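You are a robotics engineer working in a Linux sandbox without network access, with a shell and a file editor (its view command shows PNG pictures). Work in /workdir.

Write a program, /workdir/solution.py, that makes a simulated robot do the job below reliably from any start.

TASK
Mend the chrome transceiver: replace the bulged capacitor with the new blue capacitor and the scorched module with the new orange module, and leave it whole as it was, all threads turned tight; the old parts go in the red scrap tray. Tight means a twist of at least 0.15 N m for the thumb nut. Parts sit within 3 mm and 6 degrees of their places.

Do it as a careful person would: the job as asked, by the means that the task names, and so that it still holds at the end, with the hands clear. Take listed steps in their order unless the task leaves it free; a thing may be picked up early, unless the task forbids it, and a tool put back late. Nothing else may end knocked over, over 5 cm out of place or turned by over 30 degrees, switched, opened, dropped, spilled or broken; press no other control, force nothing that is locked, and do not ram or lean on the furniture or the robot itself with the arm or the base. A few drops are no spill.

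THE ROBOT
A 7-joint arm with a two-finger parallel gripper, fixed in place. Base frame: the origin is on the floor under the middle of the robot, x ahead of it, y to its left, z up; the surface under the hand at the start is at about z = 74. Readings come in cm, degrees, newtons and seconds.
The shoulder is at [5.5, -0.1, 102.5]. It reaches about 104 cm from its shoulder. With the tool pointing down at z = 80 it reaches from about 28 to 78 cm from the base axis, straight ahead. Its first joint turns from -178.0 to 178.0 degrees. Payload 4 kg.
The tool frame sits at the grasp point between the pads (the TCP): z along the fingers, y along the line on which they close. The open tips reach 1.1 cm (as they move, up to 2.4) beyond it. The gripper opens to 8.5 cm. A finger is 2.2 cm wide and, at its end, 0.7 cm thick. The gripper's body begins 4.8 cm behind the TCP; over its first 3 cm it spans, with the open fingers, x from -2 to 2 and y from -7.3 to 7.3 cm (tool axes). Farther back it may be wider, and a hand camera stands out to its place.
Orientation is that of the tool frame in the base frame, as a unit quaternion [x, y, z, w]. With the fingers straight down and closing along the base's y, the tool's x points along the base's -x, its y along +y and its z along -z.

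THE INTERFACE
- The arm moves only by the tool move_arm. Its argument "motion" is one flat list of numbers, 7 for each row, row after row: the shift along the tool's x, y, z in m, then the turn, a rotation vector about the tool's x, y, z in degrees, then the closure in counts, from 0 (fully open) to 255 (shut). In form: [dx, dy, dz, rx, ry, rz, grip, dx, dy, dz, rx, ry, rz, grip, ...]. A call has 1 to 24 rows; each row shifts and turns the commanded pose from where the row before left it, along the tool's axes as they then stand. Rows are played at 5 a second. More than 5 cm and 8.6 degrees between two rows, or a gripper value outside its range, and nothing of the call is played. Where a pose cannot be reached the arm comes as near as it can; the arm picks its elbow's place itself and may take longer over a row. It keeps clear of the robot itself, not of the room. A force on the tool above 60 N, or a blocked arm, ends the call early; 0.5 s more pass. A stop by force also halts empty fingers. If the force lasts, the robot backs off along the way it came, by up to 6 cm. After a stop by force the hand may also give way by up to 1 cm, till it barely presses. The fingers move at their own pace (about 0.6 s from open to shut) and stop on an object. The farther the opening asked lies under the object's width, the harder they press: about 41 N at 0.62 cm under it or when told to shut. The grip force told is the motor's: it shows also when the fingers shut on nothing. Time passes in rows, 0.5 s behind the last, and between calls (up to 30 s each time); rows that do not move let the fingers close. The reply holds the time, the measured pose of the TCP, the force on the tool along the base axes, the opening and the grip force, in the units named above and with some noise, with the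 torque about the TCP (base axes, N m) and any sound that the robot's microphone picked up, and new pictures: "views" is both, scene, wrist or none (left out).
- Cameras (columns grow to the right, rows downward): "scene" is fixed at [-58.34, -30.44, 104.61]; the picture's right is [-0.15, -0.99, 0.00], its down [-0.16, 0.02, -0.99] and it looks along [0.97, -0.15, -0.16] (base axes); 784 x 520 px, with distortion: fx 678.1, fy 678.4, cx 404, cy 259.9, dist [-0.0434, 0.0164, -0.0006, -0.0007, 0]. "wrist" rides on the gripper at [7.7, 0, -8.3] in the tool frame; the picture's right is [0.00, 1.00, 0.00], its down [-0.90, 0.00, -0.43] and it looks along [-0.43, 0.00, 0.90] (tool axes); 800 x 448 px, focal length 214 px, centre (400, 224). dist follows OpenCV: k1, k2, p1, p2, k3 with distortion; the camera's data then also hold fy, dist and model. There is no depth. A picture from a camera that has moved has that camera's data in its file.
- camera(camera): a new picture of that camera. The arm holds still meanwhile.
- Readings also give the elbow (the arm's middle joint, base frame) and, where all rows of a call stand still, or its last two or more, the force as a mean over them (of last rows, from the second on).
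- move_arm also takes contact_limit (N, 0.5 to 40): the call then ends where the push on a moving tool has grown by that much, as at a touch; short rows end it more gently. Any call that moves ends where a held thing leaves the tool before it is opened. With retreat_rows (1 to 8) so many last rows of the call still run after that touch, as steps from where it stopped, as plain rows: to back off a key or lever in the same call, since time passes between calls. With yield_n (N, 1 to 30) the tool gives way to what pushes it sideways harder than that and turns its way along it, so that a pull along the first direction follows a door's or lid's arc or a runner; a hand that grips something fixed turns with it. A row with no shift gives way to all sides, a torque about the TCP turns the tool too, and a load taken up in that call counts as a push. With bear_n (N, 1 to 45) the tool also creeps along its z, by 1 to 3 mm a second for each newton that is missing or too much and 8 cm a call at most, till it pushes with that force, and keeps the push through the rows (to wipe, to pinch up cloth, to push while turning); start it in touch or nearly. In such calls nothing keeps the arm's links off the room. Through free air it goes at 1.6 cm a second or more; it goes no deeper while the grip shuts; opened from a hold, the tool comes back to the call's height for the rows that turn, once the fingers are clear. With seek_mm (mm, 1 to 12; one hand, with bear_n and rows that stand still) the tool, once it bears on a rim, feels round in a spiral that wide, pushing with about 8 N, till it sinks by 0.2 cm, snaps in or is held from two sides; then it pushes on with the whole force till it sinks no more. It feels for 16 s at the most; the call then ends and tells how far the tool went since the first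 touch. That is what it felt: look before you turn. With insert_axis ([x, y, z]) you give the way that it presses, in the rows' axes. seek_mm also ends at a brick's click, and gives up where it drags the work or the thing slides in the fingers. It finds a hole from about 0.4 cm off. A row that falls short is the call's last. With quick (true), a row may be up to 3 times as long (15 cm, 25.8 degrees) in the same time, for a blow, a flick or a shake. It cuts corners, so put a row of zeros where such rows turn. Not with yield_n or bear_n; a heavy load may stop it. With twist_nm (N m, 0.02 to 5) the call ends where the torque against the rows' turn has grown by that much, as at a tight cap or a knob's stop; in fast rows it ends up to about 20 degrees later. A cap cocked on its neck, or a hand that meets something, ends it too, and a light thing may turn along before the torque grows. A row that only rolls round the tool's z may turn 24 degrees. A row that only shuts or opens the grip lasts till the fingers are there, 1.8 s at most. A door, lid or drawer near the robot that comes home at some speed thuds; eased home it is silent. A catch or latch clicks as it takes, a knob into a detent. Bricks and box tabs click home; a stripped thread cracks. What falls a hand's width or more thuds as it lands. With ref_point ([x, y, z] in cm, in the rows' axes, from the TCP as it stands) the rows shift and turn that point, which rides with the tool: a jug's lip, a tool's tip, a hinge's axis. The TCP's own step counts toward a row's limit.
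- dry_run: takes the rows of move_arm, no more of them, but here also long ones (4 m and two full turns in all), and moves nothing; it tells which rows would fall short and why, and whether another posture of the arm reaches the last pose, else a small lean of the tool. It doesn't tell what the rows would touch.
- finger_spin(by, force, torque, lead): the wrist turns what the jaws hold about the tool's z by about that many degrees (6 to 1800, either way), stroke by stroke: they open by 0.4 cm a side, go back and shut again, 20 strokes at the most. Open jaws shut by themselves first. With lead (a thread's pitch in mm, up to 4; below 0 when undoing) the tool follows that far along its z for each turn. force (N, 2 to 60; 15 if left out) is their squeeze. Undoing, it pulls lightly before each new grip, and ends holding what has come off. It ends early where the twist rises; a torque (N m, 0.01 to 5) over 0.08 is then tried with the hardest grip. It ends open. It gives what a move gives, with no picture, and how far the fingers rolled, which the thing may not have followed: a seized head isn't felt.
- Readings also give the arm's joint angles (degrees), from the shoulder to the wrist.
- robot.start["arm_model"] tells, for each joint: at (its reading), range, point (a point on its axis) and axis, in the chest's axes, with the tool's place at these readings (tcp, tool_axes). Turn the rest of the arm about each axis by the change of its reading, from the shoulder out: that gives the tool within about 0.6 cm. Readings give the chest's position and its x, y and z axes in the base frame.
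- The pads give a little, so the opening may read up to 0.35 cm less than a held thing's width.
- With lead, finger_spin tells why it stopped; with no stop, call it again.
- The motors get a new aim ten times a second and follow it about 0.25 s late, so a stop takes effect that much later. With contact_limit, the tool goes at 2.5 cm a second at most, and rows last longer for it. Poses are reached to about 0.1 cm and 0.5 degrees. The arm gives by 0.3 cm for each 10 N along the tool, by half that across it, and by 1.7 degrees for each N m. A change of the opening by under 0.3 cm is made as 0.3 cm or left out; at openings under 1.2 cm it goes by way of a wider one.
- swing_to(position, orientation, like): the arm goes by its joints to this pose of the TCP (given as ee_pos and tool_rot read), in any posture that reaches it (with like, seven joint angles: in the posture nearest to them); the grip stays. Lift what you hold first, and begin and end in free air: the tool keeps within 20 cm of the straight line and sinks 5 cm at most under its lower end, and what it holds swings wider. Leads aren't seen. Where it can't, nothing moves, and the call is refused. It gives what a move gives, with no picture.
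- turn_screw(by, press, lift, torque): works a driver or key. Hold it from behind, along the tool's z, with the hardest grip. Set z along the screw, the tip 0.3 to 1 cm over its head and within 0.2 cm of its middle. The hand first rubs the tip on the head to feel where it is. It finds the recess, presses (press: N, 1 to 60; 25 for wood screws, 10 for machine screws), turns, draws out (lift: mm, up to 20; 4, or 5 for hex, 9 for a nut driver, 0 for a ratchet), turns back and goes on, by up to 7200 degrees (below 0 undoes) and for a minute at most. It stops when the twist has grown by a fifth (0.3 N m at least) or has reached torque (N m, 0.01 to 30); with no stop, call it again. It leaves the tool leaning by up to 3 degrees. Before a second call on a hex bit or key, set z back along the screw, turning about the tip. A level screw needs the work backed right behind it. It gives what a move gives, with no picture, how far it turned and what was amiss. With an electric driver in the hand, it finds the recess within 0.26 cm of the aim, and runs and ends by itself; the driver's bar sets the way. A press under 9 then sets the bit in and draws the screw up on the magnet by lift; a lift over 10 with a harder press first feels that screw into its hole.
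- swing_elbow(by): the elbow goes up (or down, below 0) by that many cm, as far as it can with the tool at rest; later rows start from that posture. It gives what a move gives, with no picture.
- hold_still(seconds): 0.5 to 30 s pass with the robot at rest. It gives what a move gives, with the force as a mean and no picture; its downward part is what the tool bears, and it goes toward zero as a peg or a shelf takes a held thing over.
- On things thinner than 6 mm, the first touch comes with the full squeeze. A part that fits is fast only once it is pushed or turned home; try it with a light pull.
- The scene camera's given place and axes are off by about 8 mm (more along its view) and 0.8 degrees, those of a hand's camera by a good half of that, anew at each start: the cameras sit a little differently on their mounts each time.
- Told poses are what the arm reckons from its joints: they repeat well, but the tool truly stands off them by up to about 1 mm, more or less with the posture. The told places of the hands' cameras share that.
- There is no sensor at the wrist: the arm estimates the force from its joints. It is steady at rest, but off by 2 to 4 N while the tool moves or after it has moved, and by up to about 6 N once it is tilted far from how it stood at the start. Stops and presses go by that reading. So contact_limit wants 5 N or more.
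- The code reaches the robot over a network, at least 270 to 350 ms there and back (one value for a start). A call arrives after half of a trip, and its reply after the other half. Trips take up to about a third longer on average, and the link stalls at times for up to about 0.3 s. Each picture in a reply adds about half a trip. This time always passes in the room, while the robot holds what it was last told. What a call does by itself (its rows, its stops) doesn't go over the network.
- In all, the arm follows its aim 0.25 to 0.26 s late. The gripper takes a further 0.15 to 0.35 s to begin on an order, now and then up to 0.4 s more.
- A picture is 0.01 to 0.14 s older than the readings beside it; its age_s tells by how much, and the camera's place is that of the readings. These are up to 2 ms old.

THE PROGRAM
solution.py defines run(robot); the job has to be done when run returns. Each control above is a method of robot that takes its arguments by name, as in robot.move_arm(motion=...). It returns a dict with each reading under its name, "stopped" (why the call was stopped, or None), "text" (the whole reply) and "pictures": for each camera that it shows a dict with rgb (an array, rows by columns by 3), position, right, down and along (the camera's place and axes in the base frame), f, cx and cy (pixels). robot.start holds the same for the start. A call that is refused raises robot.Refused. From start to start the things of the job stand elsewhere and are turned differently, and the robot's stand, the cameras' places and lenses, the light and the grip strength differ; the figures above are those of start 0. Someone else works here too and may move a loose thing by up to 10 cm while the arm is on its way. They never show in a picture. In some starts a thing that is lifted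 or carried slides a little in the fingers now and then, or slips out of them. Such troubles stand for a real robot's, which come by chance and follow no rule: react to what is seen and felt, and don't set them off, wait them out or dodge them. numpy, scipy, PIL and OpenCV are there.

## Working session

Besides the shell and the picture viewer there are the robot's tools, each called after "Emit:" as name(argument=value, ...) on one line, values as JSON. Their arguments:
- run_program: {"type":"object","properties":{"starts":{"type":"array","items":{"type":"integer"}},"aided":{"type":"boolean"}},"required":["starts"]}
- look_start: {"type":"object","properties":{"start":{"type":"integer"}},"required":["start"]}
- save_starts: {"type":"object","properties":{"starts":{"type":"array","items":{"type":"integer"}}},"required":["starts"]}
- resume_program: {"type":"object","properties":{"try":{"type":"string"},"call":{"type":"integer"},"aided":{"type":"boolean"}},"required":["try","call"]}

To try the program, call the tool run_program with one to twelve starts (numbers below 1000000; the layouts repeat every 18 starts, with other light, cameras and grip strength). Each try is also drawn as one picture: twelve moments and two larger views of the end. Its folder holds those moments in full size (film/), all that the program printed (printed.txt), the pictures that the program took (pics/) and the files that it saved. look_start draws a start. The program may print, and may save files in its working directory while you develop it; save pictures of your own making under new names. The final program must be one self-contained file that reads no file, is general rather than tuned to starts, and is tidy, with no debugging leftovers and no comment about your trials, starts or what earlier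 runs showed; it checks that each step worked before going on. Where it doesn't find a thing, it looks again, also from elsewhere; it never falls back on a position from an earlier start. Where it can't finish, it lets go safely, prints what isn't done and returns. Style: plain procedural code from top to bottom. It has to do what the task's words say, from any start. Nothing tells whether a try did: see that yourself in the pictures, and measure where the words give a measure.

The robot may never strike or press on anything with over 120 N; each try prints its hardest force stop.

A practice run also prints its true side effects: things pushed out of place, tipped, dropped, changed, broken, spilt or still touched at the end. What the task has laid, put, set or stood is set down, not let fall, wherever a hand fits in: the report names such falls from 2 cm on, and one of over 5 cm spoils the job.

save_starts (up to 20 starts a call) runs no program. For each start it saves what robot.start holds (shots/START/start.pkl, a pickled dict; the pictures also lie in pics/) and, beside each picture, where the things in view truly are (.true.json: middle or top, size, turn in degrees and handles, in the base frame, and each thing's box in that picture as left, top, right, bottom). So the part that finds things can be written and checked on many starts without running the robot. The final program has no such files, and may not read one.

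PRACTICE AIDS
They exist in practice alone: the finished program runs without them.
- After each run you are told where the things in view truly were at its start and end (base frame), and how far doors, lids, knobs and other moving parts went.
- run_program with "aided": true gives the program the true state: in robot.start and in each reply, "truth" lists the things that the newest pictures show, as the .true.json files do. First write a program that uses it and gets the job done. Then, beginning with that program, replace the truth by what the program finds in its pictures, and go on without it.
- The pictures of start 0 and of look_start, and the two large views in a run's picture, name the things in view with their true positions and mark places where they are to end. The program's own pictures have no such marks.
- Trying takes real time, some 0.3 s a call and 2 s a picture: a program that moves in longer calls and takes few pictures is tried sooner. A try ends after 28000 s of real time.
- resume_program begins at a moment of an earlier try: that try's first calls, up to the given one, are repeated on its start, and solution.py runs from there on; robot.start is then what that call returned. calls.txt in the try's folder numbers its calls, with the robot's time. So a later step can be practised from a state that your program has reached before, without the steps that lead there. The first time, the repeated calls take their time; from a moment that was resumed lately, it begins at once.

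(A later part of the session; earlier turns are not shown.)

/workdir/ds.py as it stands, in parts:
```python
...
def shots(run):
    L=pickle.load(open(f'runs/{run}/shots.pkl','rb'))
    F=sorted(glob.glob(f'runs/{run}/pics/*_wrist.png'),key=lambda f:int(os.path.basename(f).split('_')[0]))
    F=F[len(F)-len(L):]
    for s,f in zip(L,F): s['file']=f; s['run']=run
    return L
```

```bash
cd /workdir; cat src/c_stub.py src/c_see.py src/z_tail.py
```

```text
# ---- aided stand-ins
import pickle, time
MAP_CORNER, MAP_CELL = np.array([-50.0, -26.0]), 0.5
TN={'right nut':'thumb nut','left nut':'thumb nut','cover':'chrome cover','speaker':'loudspeaker','can':'screening can','old capacitor':'bulged capacitor','new capacitor':'blue capacitor','old module':'scorched module','new module':'orange module','tray':'red scrap tray','chassis':'transceiver chassis'}
def rectangle(length, width, z):
    return np.array([(x * length / 2, y * width / 2, z) for x, y in ((-1, -1), (1, -1), (1, 1), (-1, 1))])
def truth_of(name, near=None):
    c=[]
    for t in S.reply.get('truth',[]):
        if t['name']==TN[name] and 'centre' in t:
            tilt=t['tilt']
            if name=='new capacitor' and tilt>60: F=pose(*t['centre'],t['yaw']+180,90)@pose(z=-1.2)
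            else: F=pose(*t['centre'],t['yaw']+(90 if name=='speaker' else 0))@pose(z=-t['size'][2]/2)
            if name=='chassis': F=F@pose(0,0.71)
            F=inv(S.world)@F
            if near is not None and name not in('chassis','new capacitor') and abs(wrapped(yaw_of(F)-yaw_of(near)))>90: F=F@pose(yaw=180)
            c.append((0 if near is None else norm(F[:3,3]-near[:3,3]),F,t))
    if not c: return None,None
    return min(c,key=lambda a:a[0])[1:]
def snap(tag,name=None,belief=None):
    rest(views='wrist')
    S.shots.append(dict(tag=tag,name=name,belief=belief,tool=tool(),world=S.world,truth=S.reply.get('truth'),width=S.reply['width'],time=S.reply['time_s'],call=S.robot.n,chassis=S.chassis,place=dict(S.place),seated=set(S.seated),pic={k:v for k,v in S.reply['pictures']['wrist'].items() if k!='rgb'}))
    pickle.dump(S.shots,open('shots.pkl','wb'))
def look(x,y,tag,name=None,belief=None,z=CRUISE,yaw=90):
    for back in (0,3,6,9,12):
        goal=hand_pose(x,y-back,z,yaw)@pose(-7.7)
        if posture(goal) is not None: break
    travel(goal); snap(tag,name,belief)
def find_transceiver():
    S.shots=[]
    t=[t for t in S.reply['truth'] if t['name']=='chrome cover'][0]
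    S.world=pose(*t['centre'][:2],0,t['yaw']); S.aim=tool(); S.chassis=pose(z=BENCH); S.back=13.0
    travel(hand_pose(0,-12,100,90)); snap('high')
    for x,y,z,yaw in ((0,-7,92,90),(5,-1,92,180),(-5,-1,92,0)):
        travel(hand_pose(x,y,z,yaw)); snap('calib')
def survey():
    X,Y=np.meshgrid(np.arange(180)*MAP_CELL+MAP_CORNER[0],np.arange(84)*MAP_CELL+MAP_CORNER[1])
    S.bare=(Y>-20.7)&(Y<11)&(X<12)
    S.fixtures=[(pose(20.2,-9.5,BENCH),10.5,5,1.2),(pose(21,14.5,BENCH),10.5,5,1.2)]
    for x in (-24,20):
        look(x,-6,'survey',z=97)
        for n in ('tray','new capacitor','new module'):
            F,t=truth_of(n)
            if F is not None: S.place[n]=F
    if S.place['new capacitor'][2,3]>75.2: S.fixtures[0]=(pose(20.2,-9.5,BENCH),10.5,5,0.6)
def find_chassis():
    look(*S.chassis[:2,3],'chassis',z=92)
    F,t=truth_of('chassis')
    if F is None: F,t=truth_of('cover',S.chassis); F=at_height(F,BENCH)
    S.chassis=at_height(F,BENCH); log('   chassis',show(F))
def locate(name):
    for k in range(3):
        old=S.place[name]
        mid=carried(old,np.array([0,0,1.2]))
        look(*mid[:2],'locate',name,old,z=CRUISE+(4 if name in('cover','tray') else 0)+6*(k>0))
        F,t=truth_of(name,old)
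        if F is None: log('   not seen',name); continue
        log('   locate',name,show(F),'tilt',t['tilt'],'moved %.1f'%gap_between(F,old))
        S.place[name]=F
        if gap_between(F,old)<1.5: break
    else: raise Stuck('cannot find '+name)
    if name=='new capacitor' and lean_of(F)>45:
        for s in (-1,1): look(*carried(F,np.array([0,0,1.2+9*s]))[:2],'end',name,F,z=CRUISE)
def see_in_hand(name):
    bel=tool()@S.grasp
    snap('hand',name,S.grasp)
    F,t=truth_of(name,bel)
    if F is None: log('   in hand not seen'); return
    mid=carried(F,np.array([0,0,PARTS[name].size[2]/2])); bm=carried(tool()@S.grasp,np.array([0,0,PARTS[name].size[2]/2]))
    d=tool()[:3,:3].T@(mid-bm)
    log('   in hand',name,'shift',np.round(d,2),'tilt',t['tilt'],'dyaw %.1f'%(0 if is_round(name) else wrapped(yaw_of(F)-yaw_of(bel))),'w',S.reply['width'])
    if norm(d)>0.15: S.grasp=pose(*d)@S.grasp
def show(F): return '%.2f %.2f %.2f yaw %.1f'%(*F[:3,3],yaw_of(F))
LOG=open('log.txt','w',buffering=1)
def log(*a): print(*a,file=LOG)
# ---------------------------------------------------------------- pictures

def rectangle(length, width, *heights):
    return np.array([(x * length / 2, y * width / 2, z) for z in heights for x, y in ((-1, -1), (1, -1), (1, 1), (-1, 1))])


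def circle(diameter, *heights):
    angles = np.radians(np.arange(0, 360, 15))
    return np.array([(diameter / 2 * np.cos(a), diameter / 2 * np.sin(a), z) for z in heights for a in angles])


# What a thing shows of itself: the tone of its pixels and its convex pieces. Of a chrome thing only
# the top counts, since its sides mirror the bench.
LOOKS = {
    "cover": ("thing", [rectangle(21.5, 16.4, 1.4)]),
    "chassis": ("green", [rectangle(20.6, 15.5, 6.0)]),
    "nut": ("grey", [circle(2.7, 1.0, 2.5)]),
    "speaker": ("grey", [rectangle(6.0, 4.4, 0.2, 1.5), rectangle(10.2, 2.2, 0.2)]),
    "can": ("grey", [rectangle(4.9, 4.1, 3.1)]),
    "new capacitor": ("grey", [circle(1.45, 2.4)]),
    "lying capacitor": ("blue", [circle(1.8, 0, 2.4)]),
    "old capacitor": ("dull", [circle(1.8, 0, 2.6)]),
    "new module": ("orange", [rectangle(3.0, 2.0, 0, 2.4)]),
    "old module": ("dull", [rectangle(3.0, 2.0, 0, 2.4)]),
    "tray": ("red", [rectangle(*TRAY[:2], TRAY[2])]),
    "block": ("wood", [rectangle(*BLOCK[:2], 0, BLOCK[2])]),
}


def looks_of(name):
    return LOOKS["nut" if name in NUTS else name]


def view_of(reply):
    """The hand camera's picture in a reply, with what is needed to measure in it."""
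    picture = reply["pictures"]["wrist"]
    told = np.eye(4)
    told[:3] = np.column_stack([picture[key] for key in ("right", "down", "along", "position")])
    return SimpleNamespace(rgb=picture["rgb"].astype(np.float32), told=told, focal=picture["f"], tones={},
                           middle=np.array([picture["cx"], picture["cy"]]) - 0.5, opening=reply["width"],
                           from_tool=inv(told) @ S.world @ tool())


def camera_of(view):
    return inv(S.world) @ view.told @ S.mount


def pixels_of(view, points, camera=None):
    local = carried(inv(camera_of(view) if camera is None else camera), points)
    return view.focal * local[..., :2] / np.maximum(local[..., 2:], 0.5) + view.middle


def sample(image, pixels):
    pixels = np.clip(pixels, -100, 2000).astype(np.float32)
    return cv2.remap(image, pixels[..., 0], pixels[..., 1], cv2.INTER_LINEAR)


def ramp(value, low, high):
    return np.clip((value - low) / (high - low), 0, 1)


def balance_colours(view):
    """Set the gains that give the blue bench its standard tint, whatever the light."""
    colours = cv2.blur(view.rgb, (5, 5))[::4, ::4].reshape(-1, 3) + 6
    red, green, blue = colours.T
    blueness = (blue - red) / (blue + red)
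    likely = (blueness > 0.08) & (blueness < 0.3) & (blue > 1.03 * green) & (green > 50)
    if likely.sum() > 200:
        bench = colours[likely & (abs(blueness - np.percentile(blueness[likely], 65)) < 0.015)]
        S.gains = (BENCH_TINT / np.median(bench / bench[:, 1:2], axis=0)).astype(np.float32)


def tone_of(view, tone):
    """For each pixel, from 0 to 1, how well it has the named tone."""
    if not view.tones:
        red, green, blue = ((cv2.GaussianBlur(view.rgb, (0, 0), 0.8) + 6) * S.gains).transpose(2, 0, 1)
        blueness, redness = (blue - red) / (blue + red), (red - green) / (red + green)
        yellowing = (green - blue) / np.maximum(red - blue, 10)
        tones = view.tones
        tones["green"] = ramp((green - np.maximum(red, blue)) / green, 0.03, 0.18)
        tones["bare"] = ramp(blueness, 0.15, 0.19) * ramp((blue - green) / blue, 0.06, 0.1)
        tones["blue"] = ramp((blue - green) / blue, 0.27, 0.4)
        tones["thing"] = ramp(blueness, 0.18, 0.09)
        warm = ramp(blueness, -0.08, -0.18)
        tones["grey"] = tones["thing"] * (1 - warm)
        tones["red"] = ramp(redness, 0.12, 0.25) * ramp(yellowing, 0.25, 0.12)
        tones["wood"] = warm * ramp(yellowing, 0.15, 0.3)
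        tones["orange"] = tones["wood"] * ramp(redness, 0.05, 0.12)
        tones["dull"] = 1 - np.maximum(tones["red"], tones["bare"])
    return view.tones[tone]


def fill_hull(mask, pixels, value=0):
    cv2.fillConvexPoly(mask, cv2.convexHull(np.clip(pixels, -3000, 3000).round().astype(np.int32)), value)


def clear_of(view, boxes=()):
    """Mask of the pixels that show neither the hand nor one of the boxes."""
    mask = np.ones(view.rgb.shape[:2], np.float32)
    points = hand_points(view.opening)
    fingers, knuckles = points[:, 2] > -2, (points[:, 2] < -1) & (points[:, 2] > -7.5)
    palm = knuckles & (points[:, 2] < -4.6)
    for part in [part & (side * points[:, 1] > 0) for part in (fingers, knuckles) for side in (-1, 1)] + [palm]:
        fill_hull(mask, pixels_of(view, carried(view.from_tool, points[part]), S.mount))
    mask = cv2.erode(mask, np.ones((9, 9)), borderValue=0)
    for frame, length, width, height in boxes:
        fill_hull(mask, pixels_of(view, carried(frame, rectangle(length + 0.3, width + 0.3, 0, height))))
    return mask


def ground_grid(corner, cell, shape, z):
    columns, rows = np.meshgrid(np.arange(shape[1]), np.arange(shape[0]))
    return np.dstack([corner[0] + cell * columns, corner[1] + cell * rows, np.full(shape, z)])


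def search(view, name, near, radius, yaws, boxes=(), tone=None):
    """Slide and turn the thing's outline over the picture. Gives how well it fits at best, and where."""
    own_tone, pieces = looks_of(name)
    pieces = [carried(pose(*-near[:2, 3], 0) @ near, piece) for piece in pieces]
    extent = max(norm(piece[:, :2], axis=1).max() for piece in pieces)
    level = pieces[0][:, 2].max() * 0.75 + pieces[0][:, 2].min() * 0.25
    cell, border = max(extent / 36, 0.1), 0.7 + extent / 12
    half, reach = int((extent + border) / cell) + 1, int(radius / cell)
    size = 2 * (half + reach) + 1
    pixels = pixels_of(view, ground_grid(near[:2, 3] - cell * (half + reach), cell, (size, size), level))
    seen = sample(clear_of(view, boxes), pixels)
    shown = sample(tone_of(view, tone or own_tone), pixels) * seen
    best = -1.0, near
    for yaw in yaws:
        inside = np.zeros((2 * half + 1, 2 * half + 1), np.uint8)
        for piece in pieces:
            fill_hull(inside, carried(pose(yaw=yaw), piece)[:, :2] / cell + half, 1)
        around = (cv2.distanceTransform(1 - inside, cv2.DIST_L2, 3) * cell < border) & (inside == 0)
        fit = 0
        for region, sign in ((inside, 1), (around, -1)):
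            weights = (region / region.sum()).astype(np.float32)
            share = cv2.matchTemplate(seen, weights, cv2.TM_CCORR)
            unseen = np.maximum(0.6 - share, 0)
            fit = fit + sign * (cv2.matchTemplate(shown, weights, cv2.TM_CCORR) + unseen * (sign < 0)) / (share + unseen)
        _, top, _, (column, row) = cv2.minMaxLoc(fit)
        if top > best[0]:
            spot = near[:2, 3] + cell * (np.array([column, row]) - reach)
            best = top, pose(*spot, 0, yaw) @ pose(*-near[:2, 3], 0) @ near
    return best


def outline_of(view, pieces, frame):
    """Points on the thing's outline as the view shows it, in the thing's frame, and the way out at each."""
    flat = [pixels_of(view, carried(frame, piece)).astype(np.float32) for piece in pieces]
    points, normals = [], []
    for index, piece in enumerate(pieces):
        corners = cv2.convexHull(flat[index], returnPoints=False).ravel()
        for first, second in zip(corners, np.roll(corners, -1)):
            side = flat[index][second] - flat[index][first]
            count = int(np.clip(norm(side) / 3, 1, 60))
            for share in (np.arange(count) + 0.5) / count:
                points.append(piece[first] + share * (piece[second] - piece[first]))
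                normals.append(np.array([side[1], -side[0]]) / max(norm(side), 1e-6))
    points, normals = np.array(points), np.array(normals)
    outside = pixels_of(view, carried(frame, points)) + normals
    free = [all(cv2.pointPolygonTest(cv2.convexHull(piece), tuple(map(float, spot)), False) < 0 for piece in flat)
            for spot in outside]
    return points[free], normals[free]


def edges_of(view, pieces, tone, frame, reach, mask):
    """Where the picture has the outline's points, up to reach pixels off. Also gives how many are in view."""
    points, normals = outline_of(view, pieces, frame)
    pixels = pixels_of(view, carried(frame, points))
    steps = np.arange(-reach - 3, reach + 3.1, 0.5)
    lines = pixels[:, None] + steps[:, None] * normals[:, None]
    colours = sum(sample(view.rgb, lines + side * normals[:, None, ::-1] * (1, -1)) for side in (-1, 0, 1)) / 3
    if tone == "green":
        colours = colours @ [[-1], [2], [-1]]
    slope = norm(colours[:, 8:-4] - colours[:, 4:-8], axis=2)
    in_view = sample(mask, lines)
    in_view = np.minimum(in_view[:, :-12], in_view[:, 12:]) > 0.9
    if tone:
        tones = sample(tone_of(view, tone), lines)
        change = np.maximum(tones[:, :-12] - tones[:, 12:], 0) * in_view
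    else:
        change = in_view * 1.0
    rows, at = np.arange(len(points)), np.argmax((np.sqrt(slope) * change)[:, 1:-1], axis=1) + 1
    for _ in range(3):
        at = np.clip(at + np.sign(slope[rows, at + 1] - slope[rows, at - 1]).astype(int)
                     * (np.maximum(slope[rows, at + 1], slope[rows, at - 1]) > slope[rows, at]), 1, slope.shape[1] - 2)
    before, peak, after = (slope[rows, at + k] for k in (-1, 0, 1))
    found = (change[rows, at] > 0.3) & (peak > 5) & (peak >= np.maximum(before, after))
    offsets = steps[at + 6] + 0.25 * (after - before) / np.maximum(2 * peak - before - after, 1e-6)
    edges = (pixels + offsets[:, None] * normals)[found]
    return points[found], edges, normals[found], in_view[:, in_view.shape[1] // 2].sum()


def twist(values):
    result = pose(*values[:3])
    result[:3, :3] = Rotation.from_rotvec(values[3:], degrees=True).as_matrix()
    return result


def fit_outline(views, name, frame, reaches=(5, 3, 2), boxes=(), rise_by=0.0, calibrate=False):
    """Fit a thing's outline to the edges in the views. Gives its pose and the share of the outline that agrees.

    The thing slides and turns on its level, and its height may be off by rise_by. With calibrate,
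    the camera's true seat on the hand is worked out at the same time.
    """
    tone, pieces = looks_of(name)
    masks = [clear_of(view, boxes) for view in views]
    start, mount = frame, S.mount
    spread = np.array([5, 5, rise_by, 0, 0, 30] + calibrate * [0.5, 0.5, 0.5, 0.5, 0.5, 0.5])

    def placed(values):
        values = values * spread
        about = pose(*start[:3, 3])
        return about @ twist(values[:6]) @ inv(about) @ start, mount @ twist(values[6:]) if calibrate else mount

    def misses(values):
        thing, seat = placed(values)
        return np.concatenate([((pixels_of(view, carried(thing, points), inv(S.world) @ view.told @ seat) - edges)
                                * normals).sum(axis=1) for view, (points, edges, normals, _) in zip(views, matches)])

    values = np.zeros(len(spread))
    for reach in reaches:
        matches = [edges_of(view, pieces, tone, frame, reach, mask) for view, mask in zip(views, masks)]
        for _ in range(4):
            miss = misses(values)
            slopes = np.column_stack([(misses(values + 1e-3 * unit) - miss) / 1e-3 for unit in np.eye(len(values))])
            weighted = slopes.T / (1 + (miss / (0.25 * reach)) ** 2) / 4
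            values = values - np.linalg.solve(weighted @ slopes + np.eye(len(values)), weighted @ miss + values)
        frame, S.mount = placed(values)
    return frame, (abs(misses(values)) < 1.2).sum() / max(sum(match[3] for match in matches), 8)



# ---- dev logging
import traceback
class Spy:
    def __init__(s,r): s.r=r; s.n=0; s.start=r.start; s.Refused=r.Refused
    def __getattr__(s,k):
        f=getattr(s.r,k)
        def g(**kw):
            r=f(**kw); s.n+=1
            ex=[l[:160] for l in r['text'].split('\n') if not l.startswith(('chest','elbow','joint','tool_rot','time','ee_pos','contact_f','wrist_t','width','grasp','mean','stopped in row','stops so','truth','picture'))]
            if 'ee_pos' in r:
                T=pose(*r['ee_pos']); T[:3,:3]=Rotation.from_quat(r['tool_rot']).as_matrix(); T=inv(S.world)@T
                o={a:b for a,b in kw.items() if a not in('motion','position','orientation','like')}
                log('%4d %6.1f %-5s %6.2f %6.2f %6.2f y%4.0f l%3.0f w%.2f F%s'%(s.n,r['time_s'],k[:5],*T[:3,3],np.degrees(np.arctan2(T[1,0],T[0,0])),lean_of(T),r['width'],np.round(S.world[:3,:3].T@r['contact_force']).astype(int)),'q3=%d'%r['joint angles'][2],o or '','STOP' if r['stopped'] else '',*ex)
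            return r
        return g
def _wrap(n):
    f=globals()[n]
    def g(*a,**k):
        log('>>',n,*[x for x in a if isinstance(x,str)]); t=time.process_time()
        try: return f(*a,**k)
        except (Mishap,Stuck) as e: log('!!',n,e); raise
        finally:
            if time.process_time()-t>3 and n in('free_spot','best_grasp'): log('   cpu',n,round(time.process_time()-t,1))
    g.__name__=n; globals()[n]=g
for _n in 'take_out take_up park scrap insert plug_in unscrew tighten stand_up free_spot'.split(): _wrap(_n)
_run=run
def run(robot):
    t=time.time()
    try: _run(Spy(robot))
    except Exception: log(traceback.format_exc()); print(traceback.format_exc()[-600:])
    print('sim',S.reply['time_s'],'real',round(time.time()-t),'cpu',round(time.process_time()))
```

```bash
cd /workdir; cat src/d_plan.py src/e_job.py
```

```text
# ---------------------------------------------------------------- room for the hand and the parts

def hand_points(opening):
    """Points on the outside of the hand, in the tool frame."""
    half = opening / 2
    tip = np.interp(opening, [3, 4, 6, FULL_OPENING], [2.4, 2.26, 1.9, 1.1])
    slabs = [(-1.1, 1.1, (half, half + 0.7), tip), (-1.9, 1.9, (half + 1, half + 2, half + 3), -2.2),
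             (-1.9, 1.9, (half + 4,), -4.5), (-2, 2, (6.9,), -7), (-2, 2, (0, 2, 4.3), -4.8)]
    slabs += [(-1.1, 1.1, (half, half + 1.35), z) for z in (tip - 0.5, 0.5, -0.6, -1.7)]
    slabs += [(-5.4, 0, (0, 1.6), z) for z in (-8.3, -12)] + [(6, 9.6, (0, 1.4), z) for z in (-8, -11.6)]
    slabs += [(-3.7, 3.7, (0, 3), z) for z in (-10, -14, -19, -24)] + [(0, 8, (0, 4.5), -13.7)]
    return np.array([(x, side * y, z) for back, front, ys, z in slabs
                     for x in np.linspace(back, front, 3) for y in ys for side in (-1, 1)])


def boxes_of(name, frame):
    """A loose thing as upright boxes: (pose, length, width, height)."""
    if name == "tray":
        length, width, height = TRAY
        return ([(frame @ pose(side * (length - 0.6) / 2), 0.6, width, height) for side in (-1, 1)]
                + [(frame @ pose(0, side * (width - 0.6) / 2), length, 0.6, height) for side in (-1, 1)])
    length, width, height = PARTS[name].size
    if lean_of(frame) > 45:
        middle = carried(frame, np.array([0, 0, height / 2]))
        return [(pose(middle[0], middle[1], middle[2] - length / 2, yaw_of(frame)), height, width, length)]
    return [(frame, length, width, height)] + ([(frame, *HANDLE)] if name == "cover" else [])


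def obstacles(leave_out=None):
    length, width, height = CHASSIS if "cover" in S.seated else OPEN_CHASSIS
    boxes = [(S.chassis, length, width, height), (S.chassis @ pose(0, -KNOBS), length - 3, width, height - 1.5),
             (S.chassis, length - 1, 3.0, 9.2 if "cover" in S.seated else 7.4), *S.fixtures]
    for name, frame in S.place.items():
        if name != leave_out:
            boxes += boxes_of(name, frame)
    return boxes


def clearance(points, boxes):
    """The least distance from the points to the boxes, each taken as standing on the bench."""
    least = np.inf
    for frame, length, width, height in boxes:
        local = carried(inv(frame), points)
        out = np.column_stack([abs(local[:, 0]) - length / 2, abs(local[:, 1]) - width / 2, local[:, 2] - height])
        least = min(least, (norm(np.maximum(out, 0), axis=1) + np.minimum(out.max(axis=1), 0)).min())
    return least


def hand_room(goal, opening, boxes):
    """How much room the hand has at goal; below zero it would touch something or can't get there."""
    if posture(goal) is None or posture(at_height(goal, CRUISE)) is None:
        return -9.0
    points = carried(goal, hand_points(opening))
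    behind = S.back - points[:, 1].max()
    return min(clearance(points, boxes), behind, 5 * (points[:, 2].min() - BENCH))


def grasps_of(name, frame):
    """Ways to take a part: (tool pose, width between the pads, cost). Cost 0 is fit for putting it in."""
    part = PARTS[name]
    if lean_of(frame) > 45:
        foot, head = frame[:3, 3], np.degrees(np.arctan2(frame[1, 2], frame[0, 2]))
        ways = [(0, -tilt, 0.3 + abs(tilt - 38) / 100) for tilt in (28, 35, 42)] + [(180, 45, 0.45)]
        ways += [(turn, tilt, 0.9 + abs(tilt) / 200) for turn in (0, 180) for tilt in (0, -20, 20)]
        for turn, tilt, cost in ways:
            along = 0.35 + 2.2 * np.cos(np.radians(tilt)) if cost < 0.9 else part.size[2] / 2 + 1.1
            for under in (0.65, 0.4):
                corner = pose(*foot, head) @ hand_pose(along, 0, -under, turn, tilt)
                side = -np.sign(tilt) if tilt else 1.0
                if cost >= 0.9:
                    corner = pose(*foot, head) @ hand_pose(part.size[2] / 2, 0, -under, turn, tilt) @ pose(side * 1.1)
                yield corner @ pose(-side * 1.1, 0, -2.4), part.pinch, cost + (0.65 - under) / 2
        return
    turns = range(0, 360, 15 if is_round(name) else 90 if name.endswith(("module", "can")) else 180)
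    offsets = [(0, 0)] if is_round(name) else [(0, 0), (0.8, 0), (-0.8, 0), (0, 0.5), (0.8, 0.5), (-0.8, 0.5)]
    for turn in turns:
        crosswise = not is_round(name) and turn % 180 == 90
        for tilt in (0, -12, 12, -24, 24, -36, 36):
            for aside, higher in offsets:
                goal = frame @ pose(yaw=turn) @ hand_pose(aside, 0, part.hold - 1.4 + higher, 0, tilt) @ pose(z=-1.4)
                cost = abs(tilt) / 150 + (abs(aside) + higher) / 8 + 0.01 * crosswise
                yield goal, part.size[0] if crosswise else part.pinch, cost and cost + 0.4


def best_grasp(name):
    boxes, best = obstacles(name), None
    for goal, width, cost in grasps_of(name, S.place[name]):
        for play_room in (1.2, 0.6):
            room = hand_room(goal, width + play_room, boxes)
            if room > -0.1:
                merit = min(room, 0.8) + 0.1 * play_room - cost - abs(posture(goal)[6]) / 2000
                if best is None or merit > best[0]:
                    best = merit, goal, width, width + play_room, cost == 0
    if best is None:
        raise Mishap(f"the hand has no room to take the {name}")
    return best[1:]


def room_map(leave_out):
    """For each cell of the bench map, how far it is from the nearest thing that is not bare bench."""
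    free = S.bare.astype(np.uint8)
    things = obstacles(leave_out) + S.kept_free
    if "tray" in S.place:
        things.append((S.place["tray"], *TRAY))
    for frame, length, width, _ in things:
        corners = carried(frame, rectangle(length, width, 0))
        cv2.fillConvexPoly(free, np.round((corners[:, :2] - MAP_CORNER) / MAP_CELL).astype(np.int32), 0)
    return cv2.distanceTransform(np.pad(free, 1), cv2.DIST_L2, 5)[1:-1, 1:-1] * MAP_CELL


def free_spot(name, grasp, opening, lying=False):
    """Where to set a part down that sits in the hand as grasp tells, with room to take it again."""
    length, width, height = PARTS[name].size
    rooms, boxes = room_map(name), obstacles(name)
    rows, columns = np.nonzero(rooms[::2, ::2] > width / 2 + 0.5)
    spots = MAP_CORNER + 2 * MAP_CELL * np.column_stack([columns, rows])
    edge = np.array([(x * length / 2, y * width / 2, 0) for x in np.linspace(-1, 1, 7) for y in np.linspace(-1, 1, 7)])
    options = []
    for yaw in range(0, 360, 30 if is_round(name) else 90):
        cells = np.round((spots[:, None] + carried(pose(yaw=yaw), edge)[:, :2] - MAP_CORNER) / MAP_CELL).astype(int)
        cells = np.clip(cells, 0, np.array(rooms.shape[::-1]) - 1)
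        room = rooms[cells[..., 1], cells[..., 0]].min(axis=1)
        turn = norm(turn_between(S.aim, pose(yaw=yaw, tilt=90 * lying) @ inv(grasp)))
        merit = np.minimum(room, 4.5) - 0.07 * norm(spots - S.chassis[:2, 3], axis=1) - turn / 150
        options += [(merit[index], *spots[index], yaw) for index in np.nonzero(room > 1.0)[0]]
    for _, x, y, yaw in sorted(options, reverse=True):
        frame = pose(x, y, BENCH + lying * length / 2, yaw, 90 * lying)
        if hand_room(frame @ inv(grasp), opening, boxes) < 1.0:
            continue
        if any(cost <= 0.45 * lying and hand_room(goal, pinch + 1.2, boxes) > 1.0
               for goal, pinch, cost in grasps_of(name, frame)):
            return frame
    raise Stuck(f"there is no free place for the {name}")


# ---------------------------------------------------------------- taking and putting parts

def approach(goal, opening, drop=3.5):
    """Bring the open fingers down round a part."""
    open_to(opening)
    travel(at_height(goal, CRUISE))
    move(raised(goal, drop))
    settle()
    if lower(goal, 0.0, step=0.4) > 0.25:
        raise Mishap("the fingers came down on something")


def grip(name, frame, width):
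    """Shut the fingers on the part that stands at frame."""
    found = shut()
    if abs(found - width) > 0.35:
        open_to(max(found, width) + 0.8)
        raise Mishap(f"the fingers did not get the {name}")
    if is_round(name) and lean_of(frame) < 45:
        frame = pose(*frame[:3, 3], yaw_of(tool()) + 180)
    S.held, S.held_width, S.grasp = name, found, inv(tool()) @ frame
    S.place.pop(name, None)
    S.seated.discard(name)


def let_go(play_room=1.0):
    open_to(S.held_width + play_room)
    rise()


def seat_grasp(name):
    return seat_of(name) @ hand_pose(0, 0, PARTS[name].hold, 0)


def take_out(name):
    """Lift a part from its seat in the transceiver."""
    find_chassis()
    part = PARTS[name]
    approach(seat_grasp(name), part.pinch + 1.0)
    grip(name, seat_of(name), part.pinch)
    move(raised(S.aim, part.lead_in + 0.6), step=0.3)
    rise()


def take_up(name):
    """Pick a part from the bench. Tells whether it now sits in the hand as it must for putting it in."""
    locate(name)
    goal, width, opening, straight = best_grasp(name)
    frame = S.place[name]
    approach(goal, opening)
    grip(name, frame, width)
    rise()
    return straight


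def set_down(name, frame, slack=1.2):
    """Stand the held part at frame, feeling for what is under it."""
    travel(at_height(frame @ inv(S.grasp), CRUISE))
    see_in_hand(name)
    goal = frame @ inv(S.grasp)
    move(raised(goal, slack + 0.3))
    if lower(raised(goal, -0.8), 0.8 + slack) > 0.8 + slack:
        rise()
        raise Mishap(f"something is in the way of the {name}")
    S.place[name] = frame
    let_go()


def park(name):
    """Set the held part down on a free piece of the bench, upright if the grip allows it."""
    lying = lean_of(S.grasp) > 68
    set_down(name, free_spot(name, S.grasp, S.held_width + 1.0, lying))


def scrap(name):
    """Lay the held part into the tray, beside what is there."""
    locate("tray")
    boxes, best = obstacles(), None
    for x in np.arange(-3.5, 3.6, 1.0):
        for y in (-1.5, 0, 1.5):
            for yaw in range(0, 360, 30):
                for tilt in (0, 12, -12, 24, -24):
                    frame = S.place["tray"] @ pose(x, y, TRAY_FLOOR + abs(tilt) / 45, yaw, tilt)
                    goal = frame @ inv(S.grasp)
                    body = carried(frame, rectangle(*PARTS[name].size[:2], 0.3))
                    room = min(hand_room(goal, S.held_width + 0.8, boxes), clearance(body, boxes))
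                    merit = min(room, 1.2) - abs(tilt) / 40 + 0.05 * abs(x) - norm(turn_between(S.aim, goal)) / 600
                    if room > 0.2 and (best is None or merit > best[0]):
                        best = merit, frame
    if best is None:
        raise Mishap("the tray is out of reach")
    set_down(name, best[1])
    S.scrapped.add(name)


def over_seat(name):
    """The tool pose that puts the held part into its seat, the way round that suits the arm."""
    for turn in (0, 180):
        goal = seat_of(name) @ pose(yaw=turn) @ inv(S.grasp)
        if posture(goal) is not None:
            return goal
    raise Mishap(f"the seat of the {name} is out of reach")


def insert(name, depth):
    """Lower the held part into its seat till it is less than depth over it."""
    part = PARTS[name]
    travel(at_height(over_seat(name), CRUISE))
    see_in_hand(name)
    goal = over_seat(name)
    for shift in ((0, 0), (0.15, 0), (-0.15, 0), (0, 0.15), (0, -0.15)):
        aim = goal @ pose(*shift)
        move(raised(aim, part.lead_in + 0.6))
        settle()
        left = lower(raised(aim, -0.6), 0.6 + depth) - 0.6
        if left < depth:
            return
        move(raised(S.aim, 0.6))
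    rise()
    raise Mishap(f"the {name} does not go in")


def put_back(name):
    insert(name, 0.3)
    S.seated.add(name)
    let_go()


def plug_in(name):
    """Push a new part into its socket till it snaps home."""
    insert(name, 0.9)
    goal = S.aim
    for options in ({}, {"seek_mm": 4}):
        reply = play([[0] * 6] * 10, bear_n=22, **options)
        S.aim = tool()
        if "snap" in reply["text"]:
            S.seated.add(name)
            let_go(0.8)
            return
    rise()
    raise Mishap(f"the {name} does not snap in")


def spin(name, **options):
    reply = S.robot.finger_spin(force=20, **options)
    S.reply = reply
    S.aim = tool()
    S.grip = int(round(254 * (1 - reply["width"] / FULL_OPENING)))
    return reply["text"]


def unscrew(name):
    part = PARTS[name]
    for round_ in range(6):
        find_chassis()
        approach(raised(seat_grasp(name), min(0.2 * round_, 0.4)), part.pinch + 1.3)
        text = spin(name, by=-900, torque=1.0, lead=-1.0)
        if "come off" in text:
            frame = at_height(seat_of(name), S.aim[2, 3] - part.hold)
            grip(name, frame, part.pinch)
            rise()
            return
        rise()
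    raise Stuck(f"the {name} does not come off")


def start_nut(name):
    insert(name, 0.85)
    S.seated.add(name)
    let_go(1.3)


def tighten(name):
    part = PARTS[name]
    for round_ in range(8):
        find_chassis()
        approach(raised(seat_grasp(name), max(0.4 - 0.2 * round_, 0)), part.pinch + 1.3)
        text = spin(name, by=900, torque=0.25, lead=1.0)
        rise()
        if "rose to the torque" in text:
            return
    raise Stuck(f"the {name} does not get tight")


# ---------------------------------------------------------------- the job

def persist(step, *arguments):
    """Do a step, and begin it afresh after a mishap."""
    for _ in range(6):
        try:
            return step(*arguments)
        except Mishap as mishap:
            print(f"{mishap}: trying again")
            rise()
    raise Stuck(f"could not {step.__name__.replace('_', ' ')} {' '.join(arguments)}")


def fetch(name):
    """Get a part from the bench into the hand, by way of a free place where it is hard to take."""
    if S.held == name:
        park(name)
    for _ in range(4):
        if name in S.place and not name.startswith("old"):
            find_chassis()
        if take_up(name):
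            return
        park(name)
    raise Mishap(f"the {name} cannot be taken straight")


def stand_up(name):
    for _ in range(4):
        if S.held != name:
            locate(name)
            if lean_of(S.place[name]) < 45:
                return
            take_up(name)
        park(name)
    raise Mishap(f"the {name} does not stand")


def lay_aside(name):
    if name in S.seated:
        unscrew(name) if name in NUTS else take_out(name)
    if S.held == name:
        park(name)
    locate(name)


def discard(name):
    if name in S.seated:
        take_out(name)
    elif S.held != name:
        take_up(name)
    scrap(name)


def install(name):
    fetch(name)
    if name in NUTS:
        start_nut(name)
    elif name.startswith("new"):
        plug_in(name)
    else:
        put_back(name)


def mend():
    persist(find_transceiver)
    persist(survey)
    cover_grasp = inv(seat_grasp("cover")) @ seat_of("cover")
    S.kept_free = [(free_spot("cover", cover_grasp, 2.4), *PARTS["cover"].size)]
    persist(stand_up, "new capacitor")
    for name in NUTS:
        persist(lay_aside, name)
    S.kept_free = []
    for name in ("cover", "speaker", "can"):
        persist(lay_aside, name)
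    for kind in ("capacitor", "module"):
        persist(discard, "old " + kind)
        persist(install, "new " + kind)
    for name in ("can", "speaker", "cover"):
        persist(install, name)
    for name in NUTS:
        persist(install, name)
        persist(tighten, name)
    find_chassis()


def run(robot):
    S.robot, S.reply = robot, robot.start
    S.world, S.chassis = np.eye(4), None
    S.shoulder = np.array(robot.start["chest position"]) + robot.start["arm_model"]["point"][1]
    S.aim, S.grip, S.held = tool(), 0, None
    S.place, S.fixtures, S.kept_free, S.scrapped = {}, [], [], set()
    S.seated = {name for name in PARTS if not name.startswith("new")}
    try:
        mend()
    except (Stuck, Mishap) as trouble:
        print("Not finished:", trouble)
    rise(CRUISE + 5)
```

```bash
cd /workdir; cat ds.py vt.py; echo ------; cat t3.py; echo ------; cat plantest.py; cat lg.sh; cat mont.py; ls runs
```

```text
import pickle,glob,os,cv2,numpy as np
def shots(run):
    L=pickle.load(open(f'runs/{run}/shots.pkl','rb'))
    F=sorted(glob.glob(f'runs/{run}/pics/*_wrist.png'),key=lambda f:int(os.path.basename(f).split('_')[0]))
    F=F[len(F)-len(L):]
    for s,f in zip(L,F): s['file']=f; s['run']=run
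    return L
# offline vision test support
import json,time,pickle
from ds import *
exec(''.join(open('/workdir/src/'+f).read() for f in ['a_head.py','b_arm.py','c_see.py','d_plan.py']))
np.set_printoptions(suppress=True,precision=2,linewidth=200)
TN={'right nut':'thumb nut','left nut':'thumb nut','cover':'chrome cover','speaker':'loudspeaker','can':'screening can','old capacitor':'bulged capacitor','new capacitor':'blue capacitor','old module':'scorched module','new module':'orange module','tray':'red scrap tray','chassis':'transceiver chassis'}
def mkview(s):
    pic=dict(s['pic']); pic['rgb']=cv2.imread(s['file'])[:,:,::-1]
    T=s['world']@s['tool']; S.reply=dict(ee_pos=T[:3,3],tool_rot=Rotation.from_matrix(T[:3,:3]).as_quat(),width=s['width'],pictures={'wrist':pic})
    return view_of(S.reply)
def truth_of(truth,name,near=None):
    c=[]
    for t in truth or []:
        if t['name']==TN[name] and 'centre' in t:
            F=pose(*t['centre'],t['yaw']+(90 if name=='speaker' else 0))@pose(z=-t['size'][2]/2)
            if name=='chassis': F=F@pose(0,0.71)
            F=inv(S.world)@F
            if near is not None and abs(wrapped(yaw_of(F)-yaw_of(near)))>90: F=F@pose(yaw=180)
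            c.append((0 if near is None else norm(F[:3,3]-near[:3,3]),F,t))
    return min(c,key=lambda a:a[0])[1:] if c else (None,None)
def show(F): return '%.2f %.2f %.2f yaw %.2f'%(*F[:3,3],yaw_of(F))
def err(F,G): return '%5.2f %5.2f %5.2f y%5.2f'%(*(F-G)[:3,3],(yaw_of(F)-yaw_of(G)+90)%180-90)
def draw(view,name,frame,half=None,scale=3,pieces=None,tone='own',reach=2,boxes=()):
    t,p=looks_of(name); p=pieces or p
    pts,nr=outline_of(view,p,frame); px=pixels_of(view,carried(frame,pts))
    m=clear_of(view,boxes); _,ed,_,_=edges_of(view,p,t if tone=='own' else tone,frame,reach,m)
    c=((px.min(0)+px.max(0))/2).astype(int); h=half or int((px.max(0)-px.min(0)).max()/2+12)
    im=(255*(view.rgb/255)**0.7*(0.75+0.25*m[...,None])).astype(np.uint8)[:,:,::-1]
    im=np.pad(im,((600,600),(600,600),(0,0)))[600+c[1]-h:600+c[1]+h,600+c[0]-h:600+c[0]+h]
    k=scale*64/h; im=cv2.resize(im,(scale*128,scale*128),interpolation=cv2.INTER_CUBIC)
    for q,col in ((px,(0,255,255)),(ed,(0,0,255))):
        for u in q: cv2.circle(im,tuple(np.round((u-c+h+0.5)*k-0.5).astype(int)),1,col,-1)
    return im
def grid(ims,cols,f='v/a.png'):
    ims=list(ims)
    while len(ims)%cols: ims.append(np.zeros_like(ims[0]))
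    cv2.imwrite(f,np.vstack([np.hstack(ims[i:i+cols]) for i in range(0,len(ims),cols)]))
def calib(L,verbose=True):
    S.world=L[0]['world']; S.mount=np.eye(4); S.gains=np.ones(3,np.float32)
    V=[mkview(s) for s in L if s['tag'] in('high','calib','survey')]
    balance_colours(V[0]); t0=time.process_time()
    sc,F=search(V[0],'cover',pose(1,1,78.8),8,range(-12,13,3))
    F,q=fit_outline(V,'cover',F,(12,8,4,2,2),calibrate=True)
    if verbose: print(L[0]['run'],'gains',S.gains,'score %.2f q %.2f'%(sc,q),show(F),'mount',S.mount[:3,3],Rotation.from_matrix(S.mount[:3,:3]).as_rotvec(degrees=True),'%.1fs'%(time.process_time()-t0))
    return V,F
------
from vt import *
from scipy.optimize import minimize
def scan(VV,name,F,mk,p0,tone):
    p=np.array(p0,float)
    for it in range(3):
        LOOKS[name]=(tone,mk(p)); F,q=fit_outline(VV,name,F,(4,3))
        M=[edges_of(v,mk(p),tone,F,3,clear_of(v)) for v in VV]
        def cost(x):
            sc=x[:3]/p; G=F@pose(x[3],x[4])
            return np.sum(np.log1p(np.concatenate([((pixels_of(v,carried(G,m[0]*sc))-m[1])*m[2]).sum(1) for v,m in zip(VV,M)])**2/0.3))
        r=minimize(cost,[*p,0,0],method='Powell'); p=r.x[:3]
    print(name,p,show(F),'q%.2f'%q); return F
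ims=[]
for r in ('015_start0','015_start11','015_start6','015_start5'):
    L=shots(r); V,F0=calib(L,False)
    O=[s for s in L if s['tag']=='chassis' and 'cover' not in s['seated']]
    H=[s for s in L if s['tag']=='hand' and s['name'] in('new capacitor','new module','can','speaker') and abs(s['tool'][1,3]-1.2)<0.5 and abs(s['tool'][0,3])<5]
    if H: scan([mkview(s) for s in O[:1]+H],'chassis',at_height(F0,74),lambda p:[rectangle(*p)],(20.6,15.6,6),'green'); print(show(F0))
    VV=V+[mkview(s) for s in L if s['tag'] in('locate','end')][:3]
    sc,F=search(V[-1],'block',pose(20,-9,74),5,range(-90,90,6)); print(sc)
    F=scan(VV,'block',F,lambda p:[rectangle(p[0],p[1],0,p[2])],(10.5,5,1.2),'wood')
    if r[-1]=='6':
        ims+=[draw(v,'block',F,scale=4) for v in VV[-4:]]
        sc,G=search(VV[-3],'lying capacitor',pose(21.6,-9.5,74.9,0,90),4,range(0,180,10)); print(sc,show(G))
        G,q=fit_outline(VV[-4:],'lying capacitor',G,rise_by=1); print(show(G@pose(z=1.2)),q); ims+=[draw(v,'lying capacitor',G,scale=4) for v in (VV[-3],VV[-1])]
grid(ims,3)
------
import sys,time,pickle,json,numpy as np
exec(''.join(open('/workdir/src/'+f).read() for f in ['a_head.py','b_arm.py','c_stub.py','d_plan.py','e_job.py']))
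import dev
def hs(g): return '(%.1f %.1f %.1f y%.0f l%.0f)'%(*g[:3,3],wrapped(yaw_of(g)+180),lean_of(g))
for s in range(18):
    T=dev.truth(s); t=T['chrome cover']
    S.world=pose(*t['centre'][:2],0,t['yaw']); S.chassis=pose(z=BENCH); S.back=13.; S.shoulder=np.array([5.47,0,102.47]); S.reply={'truth':list(T.values())}
    S.place={}; S.kept_free=[]; S.seated=set(PARTS)
    X,Y=np.meshgrid(np.arange(180)*MAP_CELL+MAP_CORNER[0],np.arange(84)*MAP_CELL+MAP_CORNER[1]); S.bare=(Y>-20.7)&(Y<11)&(X<12)
    S.fixtures=[(pose(20.2,-9.5,BENCH),10.5,5,0.6 if s==6 else 1.2),(pose(21,14.5,BENCH),10.5,5,1.2)]
    for n in ('tray','new capacitor','new module'):
        F,_=truth_of(n)
        if F is not None: S.place[n]=F
    t0=time.time(); out=[str(s)]
    try:
        def gr(n): return inv(seat_grasp(n))@seat_of(n)
        S.aim=seat_grasp('cover'); S.kept_free=[(free_spot('cover',gr('cover'),2.4),*PARTS['cover'].size)]
        n='new capacitor'
        for k in range(3):
            g,w,o,st=best_grasp(n); S.grasp=inv(g)@S.place[n]; S.aim=g; ly=lean_of(S.grasp)>68
            f=free_spot(n,S.grasp,2.8,ly); S.place[n]=f; out+=['cap',hs(g),'->',hs(f@inv(S.grasp))]
            if not ly: break
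        for n in ('right nut','left nut','cover','speaker','can'):
            if n=='cover': S.kept_free=[]; S.seated.discard(n)
            S.aim=seat_grasp(n); S.place[n]=free_spot(n,gr(n),PARTS[n].pinch+1); out+=[n[:3],'%.0f,%.0f,%.0f'%(*S.place[n][:2,3],yaw_of(S.place[n]))]
        if 'new module' in S.place:
            n='new module'; g,w,o,st=best_grasp(n); out+=['mod',hs(g),str(w),str(st)]
            if not st: S.aim=g; f=free_spot(n,inv(g)@S.place[n],w+1); out+=['->',show(f)]
    except Exception as e: out+=['EXC',repr(e)]
    print(*out,'%.1fs'%(time.time()-t0))
#!/bin/bash
# events only
grep -v "^ *[0-9]* *[0-9.]* \(move_\|swing\)" runs/$1/log.txt | grep -v "^>> free_spot" | cut -c1-${2:-170}
import sys,cv2,numpy as np
# mont.py out cols scale [crop=x0,y0,x1,y1] files...
out,cols,sc=sys.argv[1],int(sys.argv[2]),float(sys.argv[3]); fs=sys.argv[4:]
crop=None
if fs[0].startswith('crop='): crop=[int(x) for x in fs[0][5:].split(',')]; fs=fs[1:]
ims=[]
for f in fs:
    a=cv2.imread(f)
    if crop: a=a[crop[1]:crop[3],crop[0]:crop[2]]
    a=cv2.resize(a,None,fx=sc,fy=sc,interpolation=cv2.INTER_CUBIC if sc>1 else cv2.INTER_AREA)
    p=f.split('/'); cv2.putText(a,(p[1] if len(p)>2 else '')+' '+p[-1][:-4],(4,14),0,0.45,(0,255,255),1)
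    ims.append(a)
h=max(a.shape[0] for a in ims);w=max(a.shape[1] for a in ims)
ims=[np.pad(a,((0,h-a.shape[0]),(0,w-a.shape[1]),(0,0))) for a in ims]
while len(ims)%cols: ims.append(np.zeros_like(ims[0]))
cv2.imwrite(out,np.vstack([np.hstack(ims[i:i+cols]) for i in range(0,len(ims),cols)]))
002_start0
003_start0
004_start0
005_start0
006_start0
007_start0
008_start0
009_start0
010_start0
011_start0
012_start0
013_start0
014_start10
014_start14
014_start6
015_start0
015_start11
015_start5
015_start6
```

View /workdir/start0/pics/000_wrist.png

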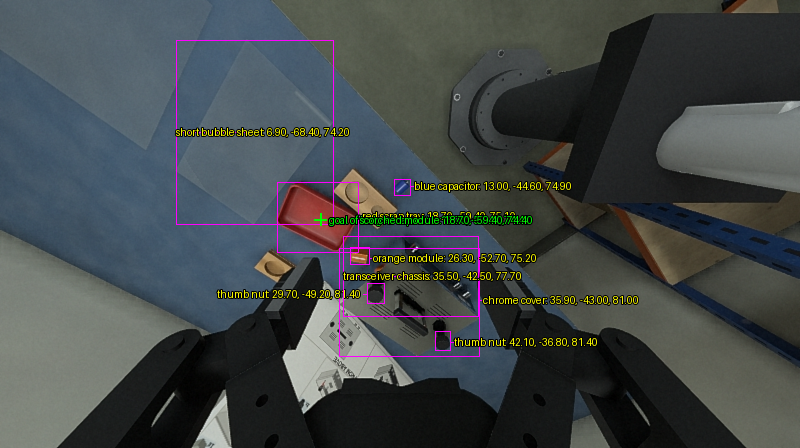

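```bash
cd /workdir; python -c "
from ds import *
for r in ('015_start0','015_start6','015_start11'):
    L=shots(r)
    print(r,[(i,s['tag'],s['name'],s['file'].split('/')[-1][:3]) for i,s in enumerate(L)][:12], len(L))
"; python mont.py v/a.png 2 1 $(python -c "
from ds import *
for r in ('015_start0','015_start6','015_start11'):
    print(*[s['file'] for s in shots(r) if s['tag']=='survey'])
")
```

```text
015_start0 [(0, 'high', None, '003'), (1, 'calib', None, '005'), (2, 'calib', None, '008'), (3, 'calib', None, '011'), (4, 'survey', None, '014'), (5, 'survey', None, '017'), (6, 'locate', 'new capacitor', '019'), (7, 'end', 'new capacitor', '022'), (8, 'end', 'new capacitor', '024'), (9, 'locate', 'new capacitor', '027'), (10, 'end', 'new capacitor', '029'), (11, 'end', 'new capacitor', '032')] 70
015_start6 [(0, 'high', None, '003'), (1, 'calib', None, '005'), (2, 'calib', None, '008'), (3, 'calib', None, '011'), (4, 'survey', None, '014'), (5, 'survey', None, '017'), (6, 'locate', 'new capacitor', '019'), (7, 'end', 'new capacitor', '022'), (8, 'end', 'new capacitor', '024'), (9, 'locate', 'new capacitor', '027'), (10, 'end', 'new capacitor', '030'), (11, 'end', 'new capacitor', '032')] 49
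015_start11 [(0, 'high', None, '003'), (1, 'calib', None, '005'), (2, 'calib', None, '008'), (3, 'calib', None, '011'), (4, 'survey', None, '014'), (5, 'survey', None, '016'), (6, 'locate', 'new capacitor', '019'), (7, 'end', 'new capacitor', '021'), (8, 'end', 'new capacitor', '024'), (9, 'locate', 'new capacitor', '026'), (10, 'end', 'new capacitor', '029'), (11, 'end', 'new capacitor', '032')] 31
```

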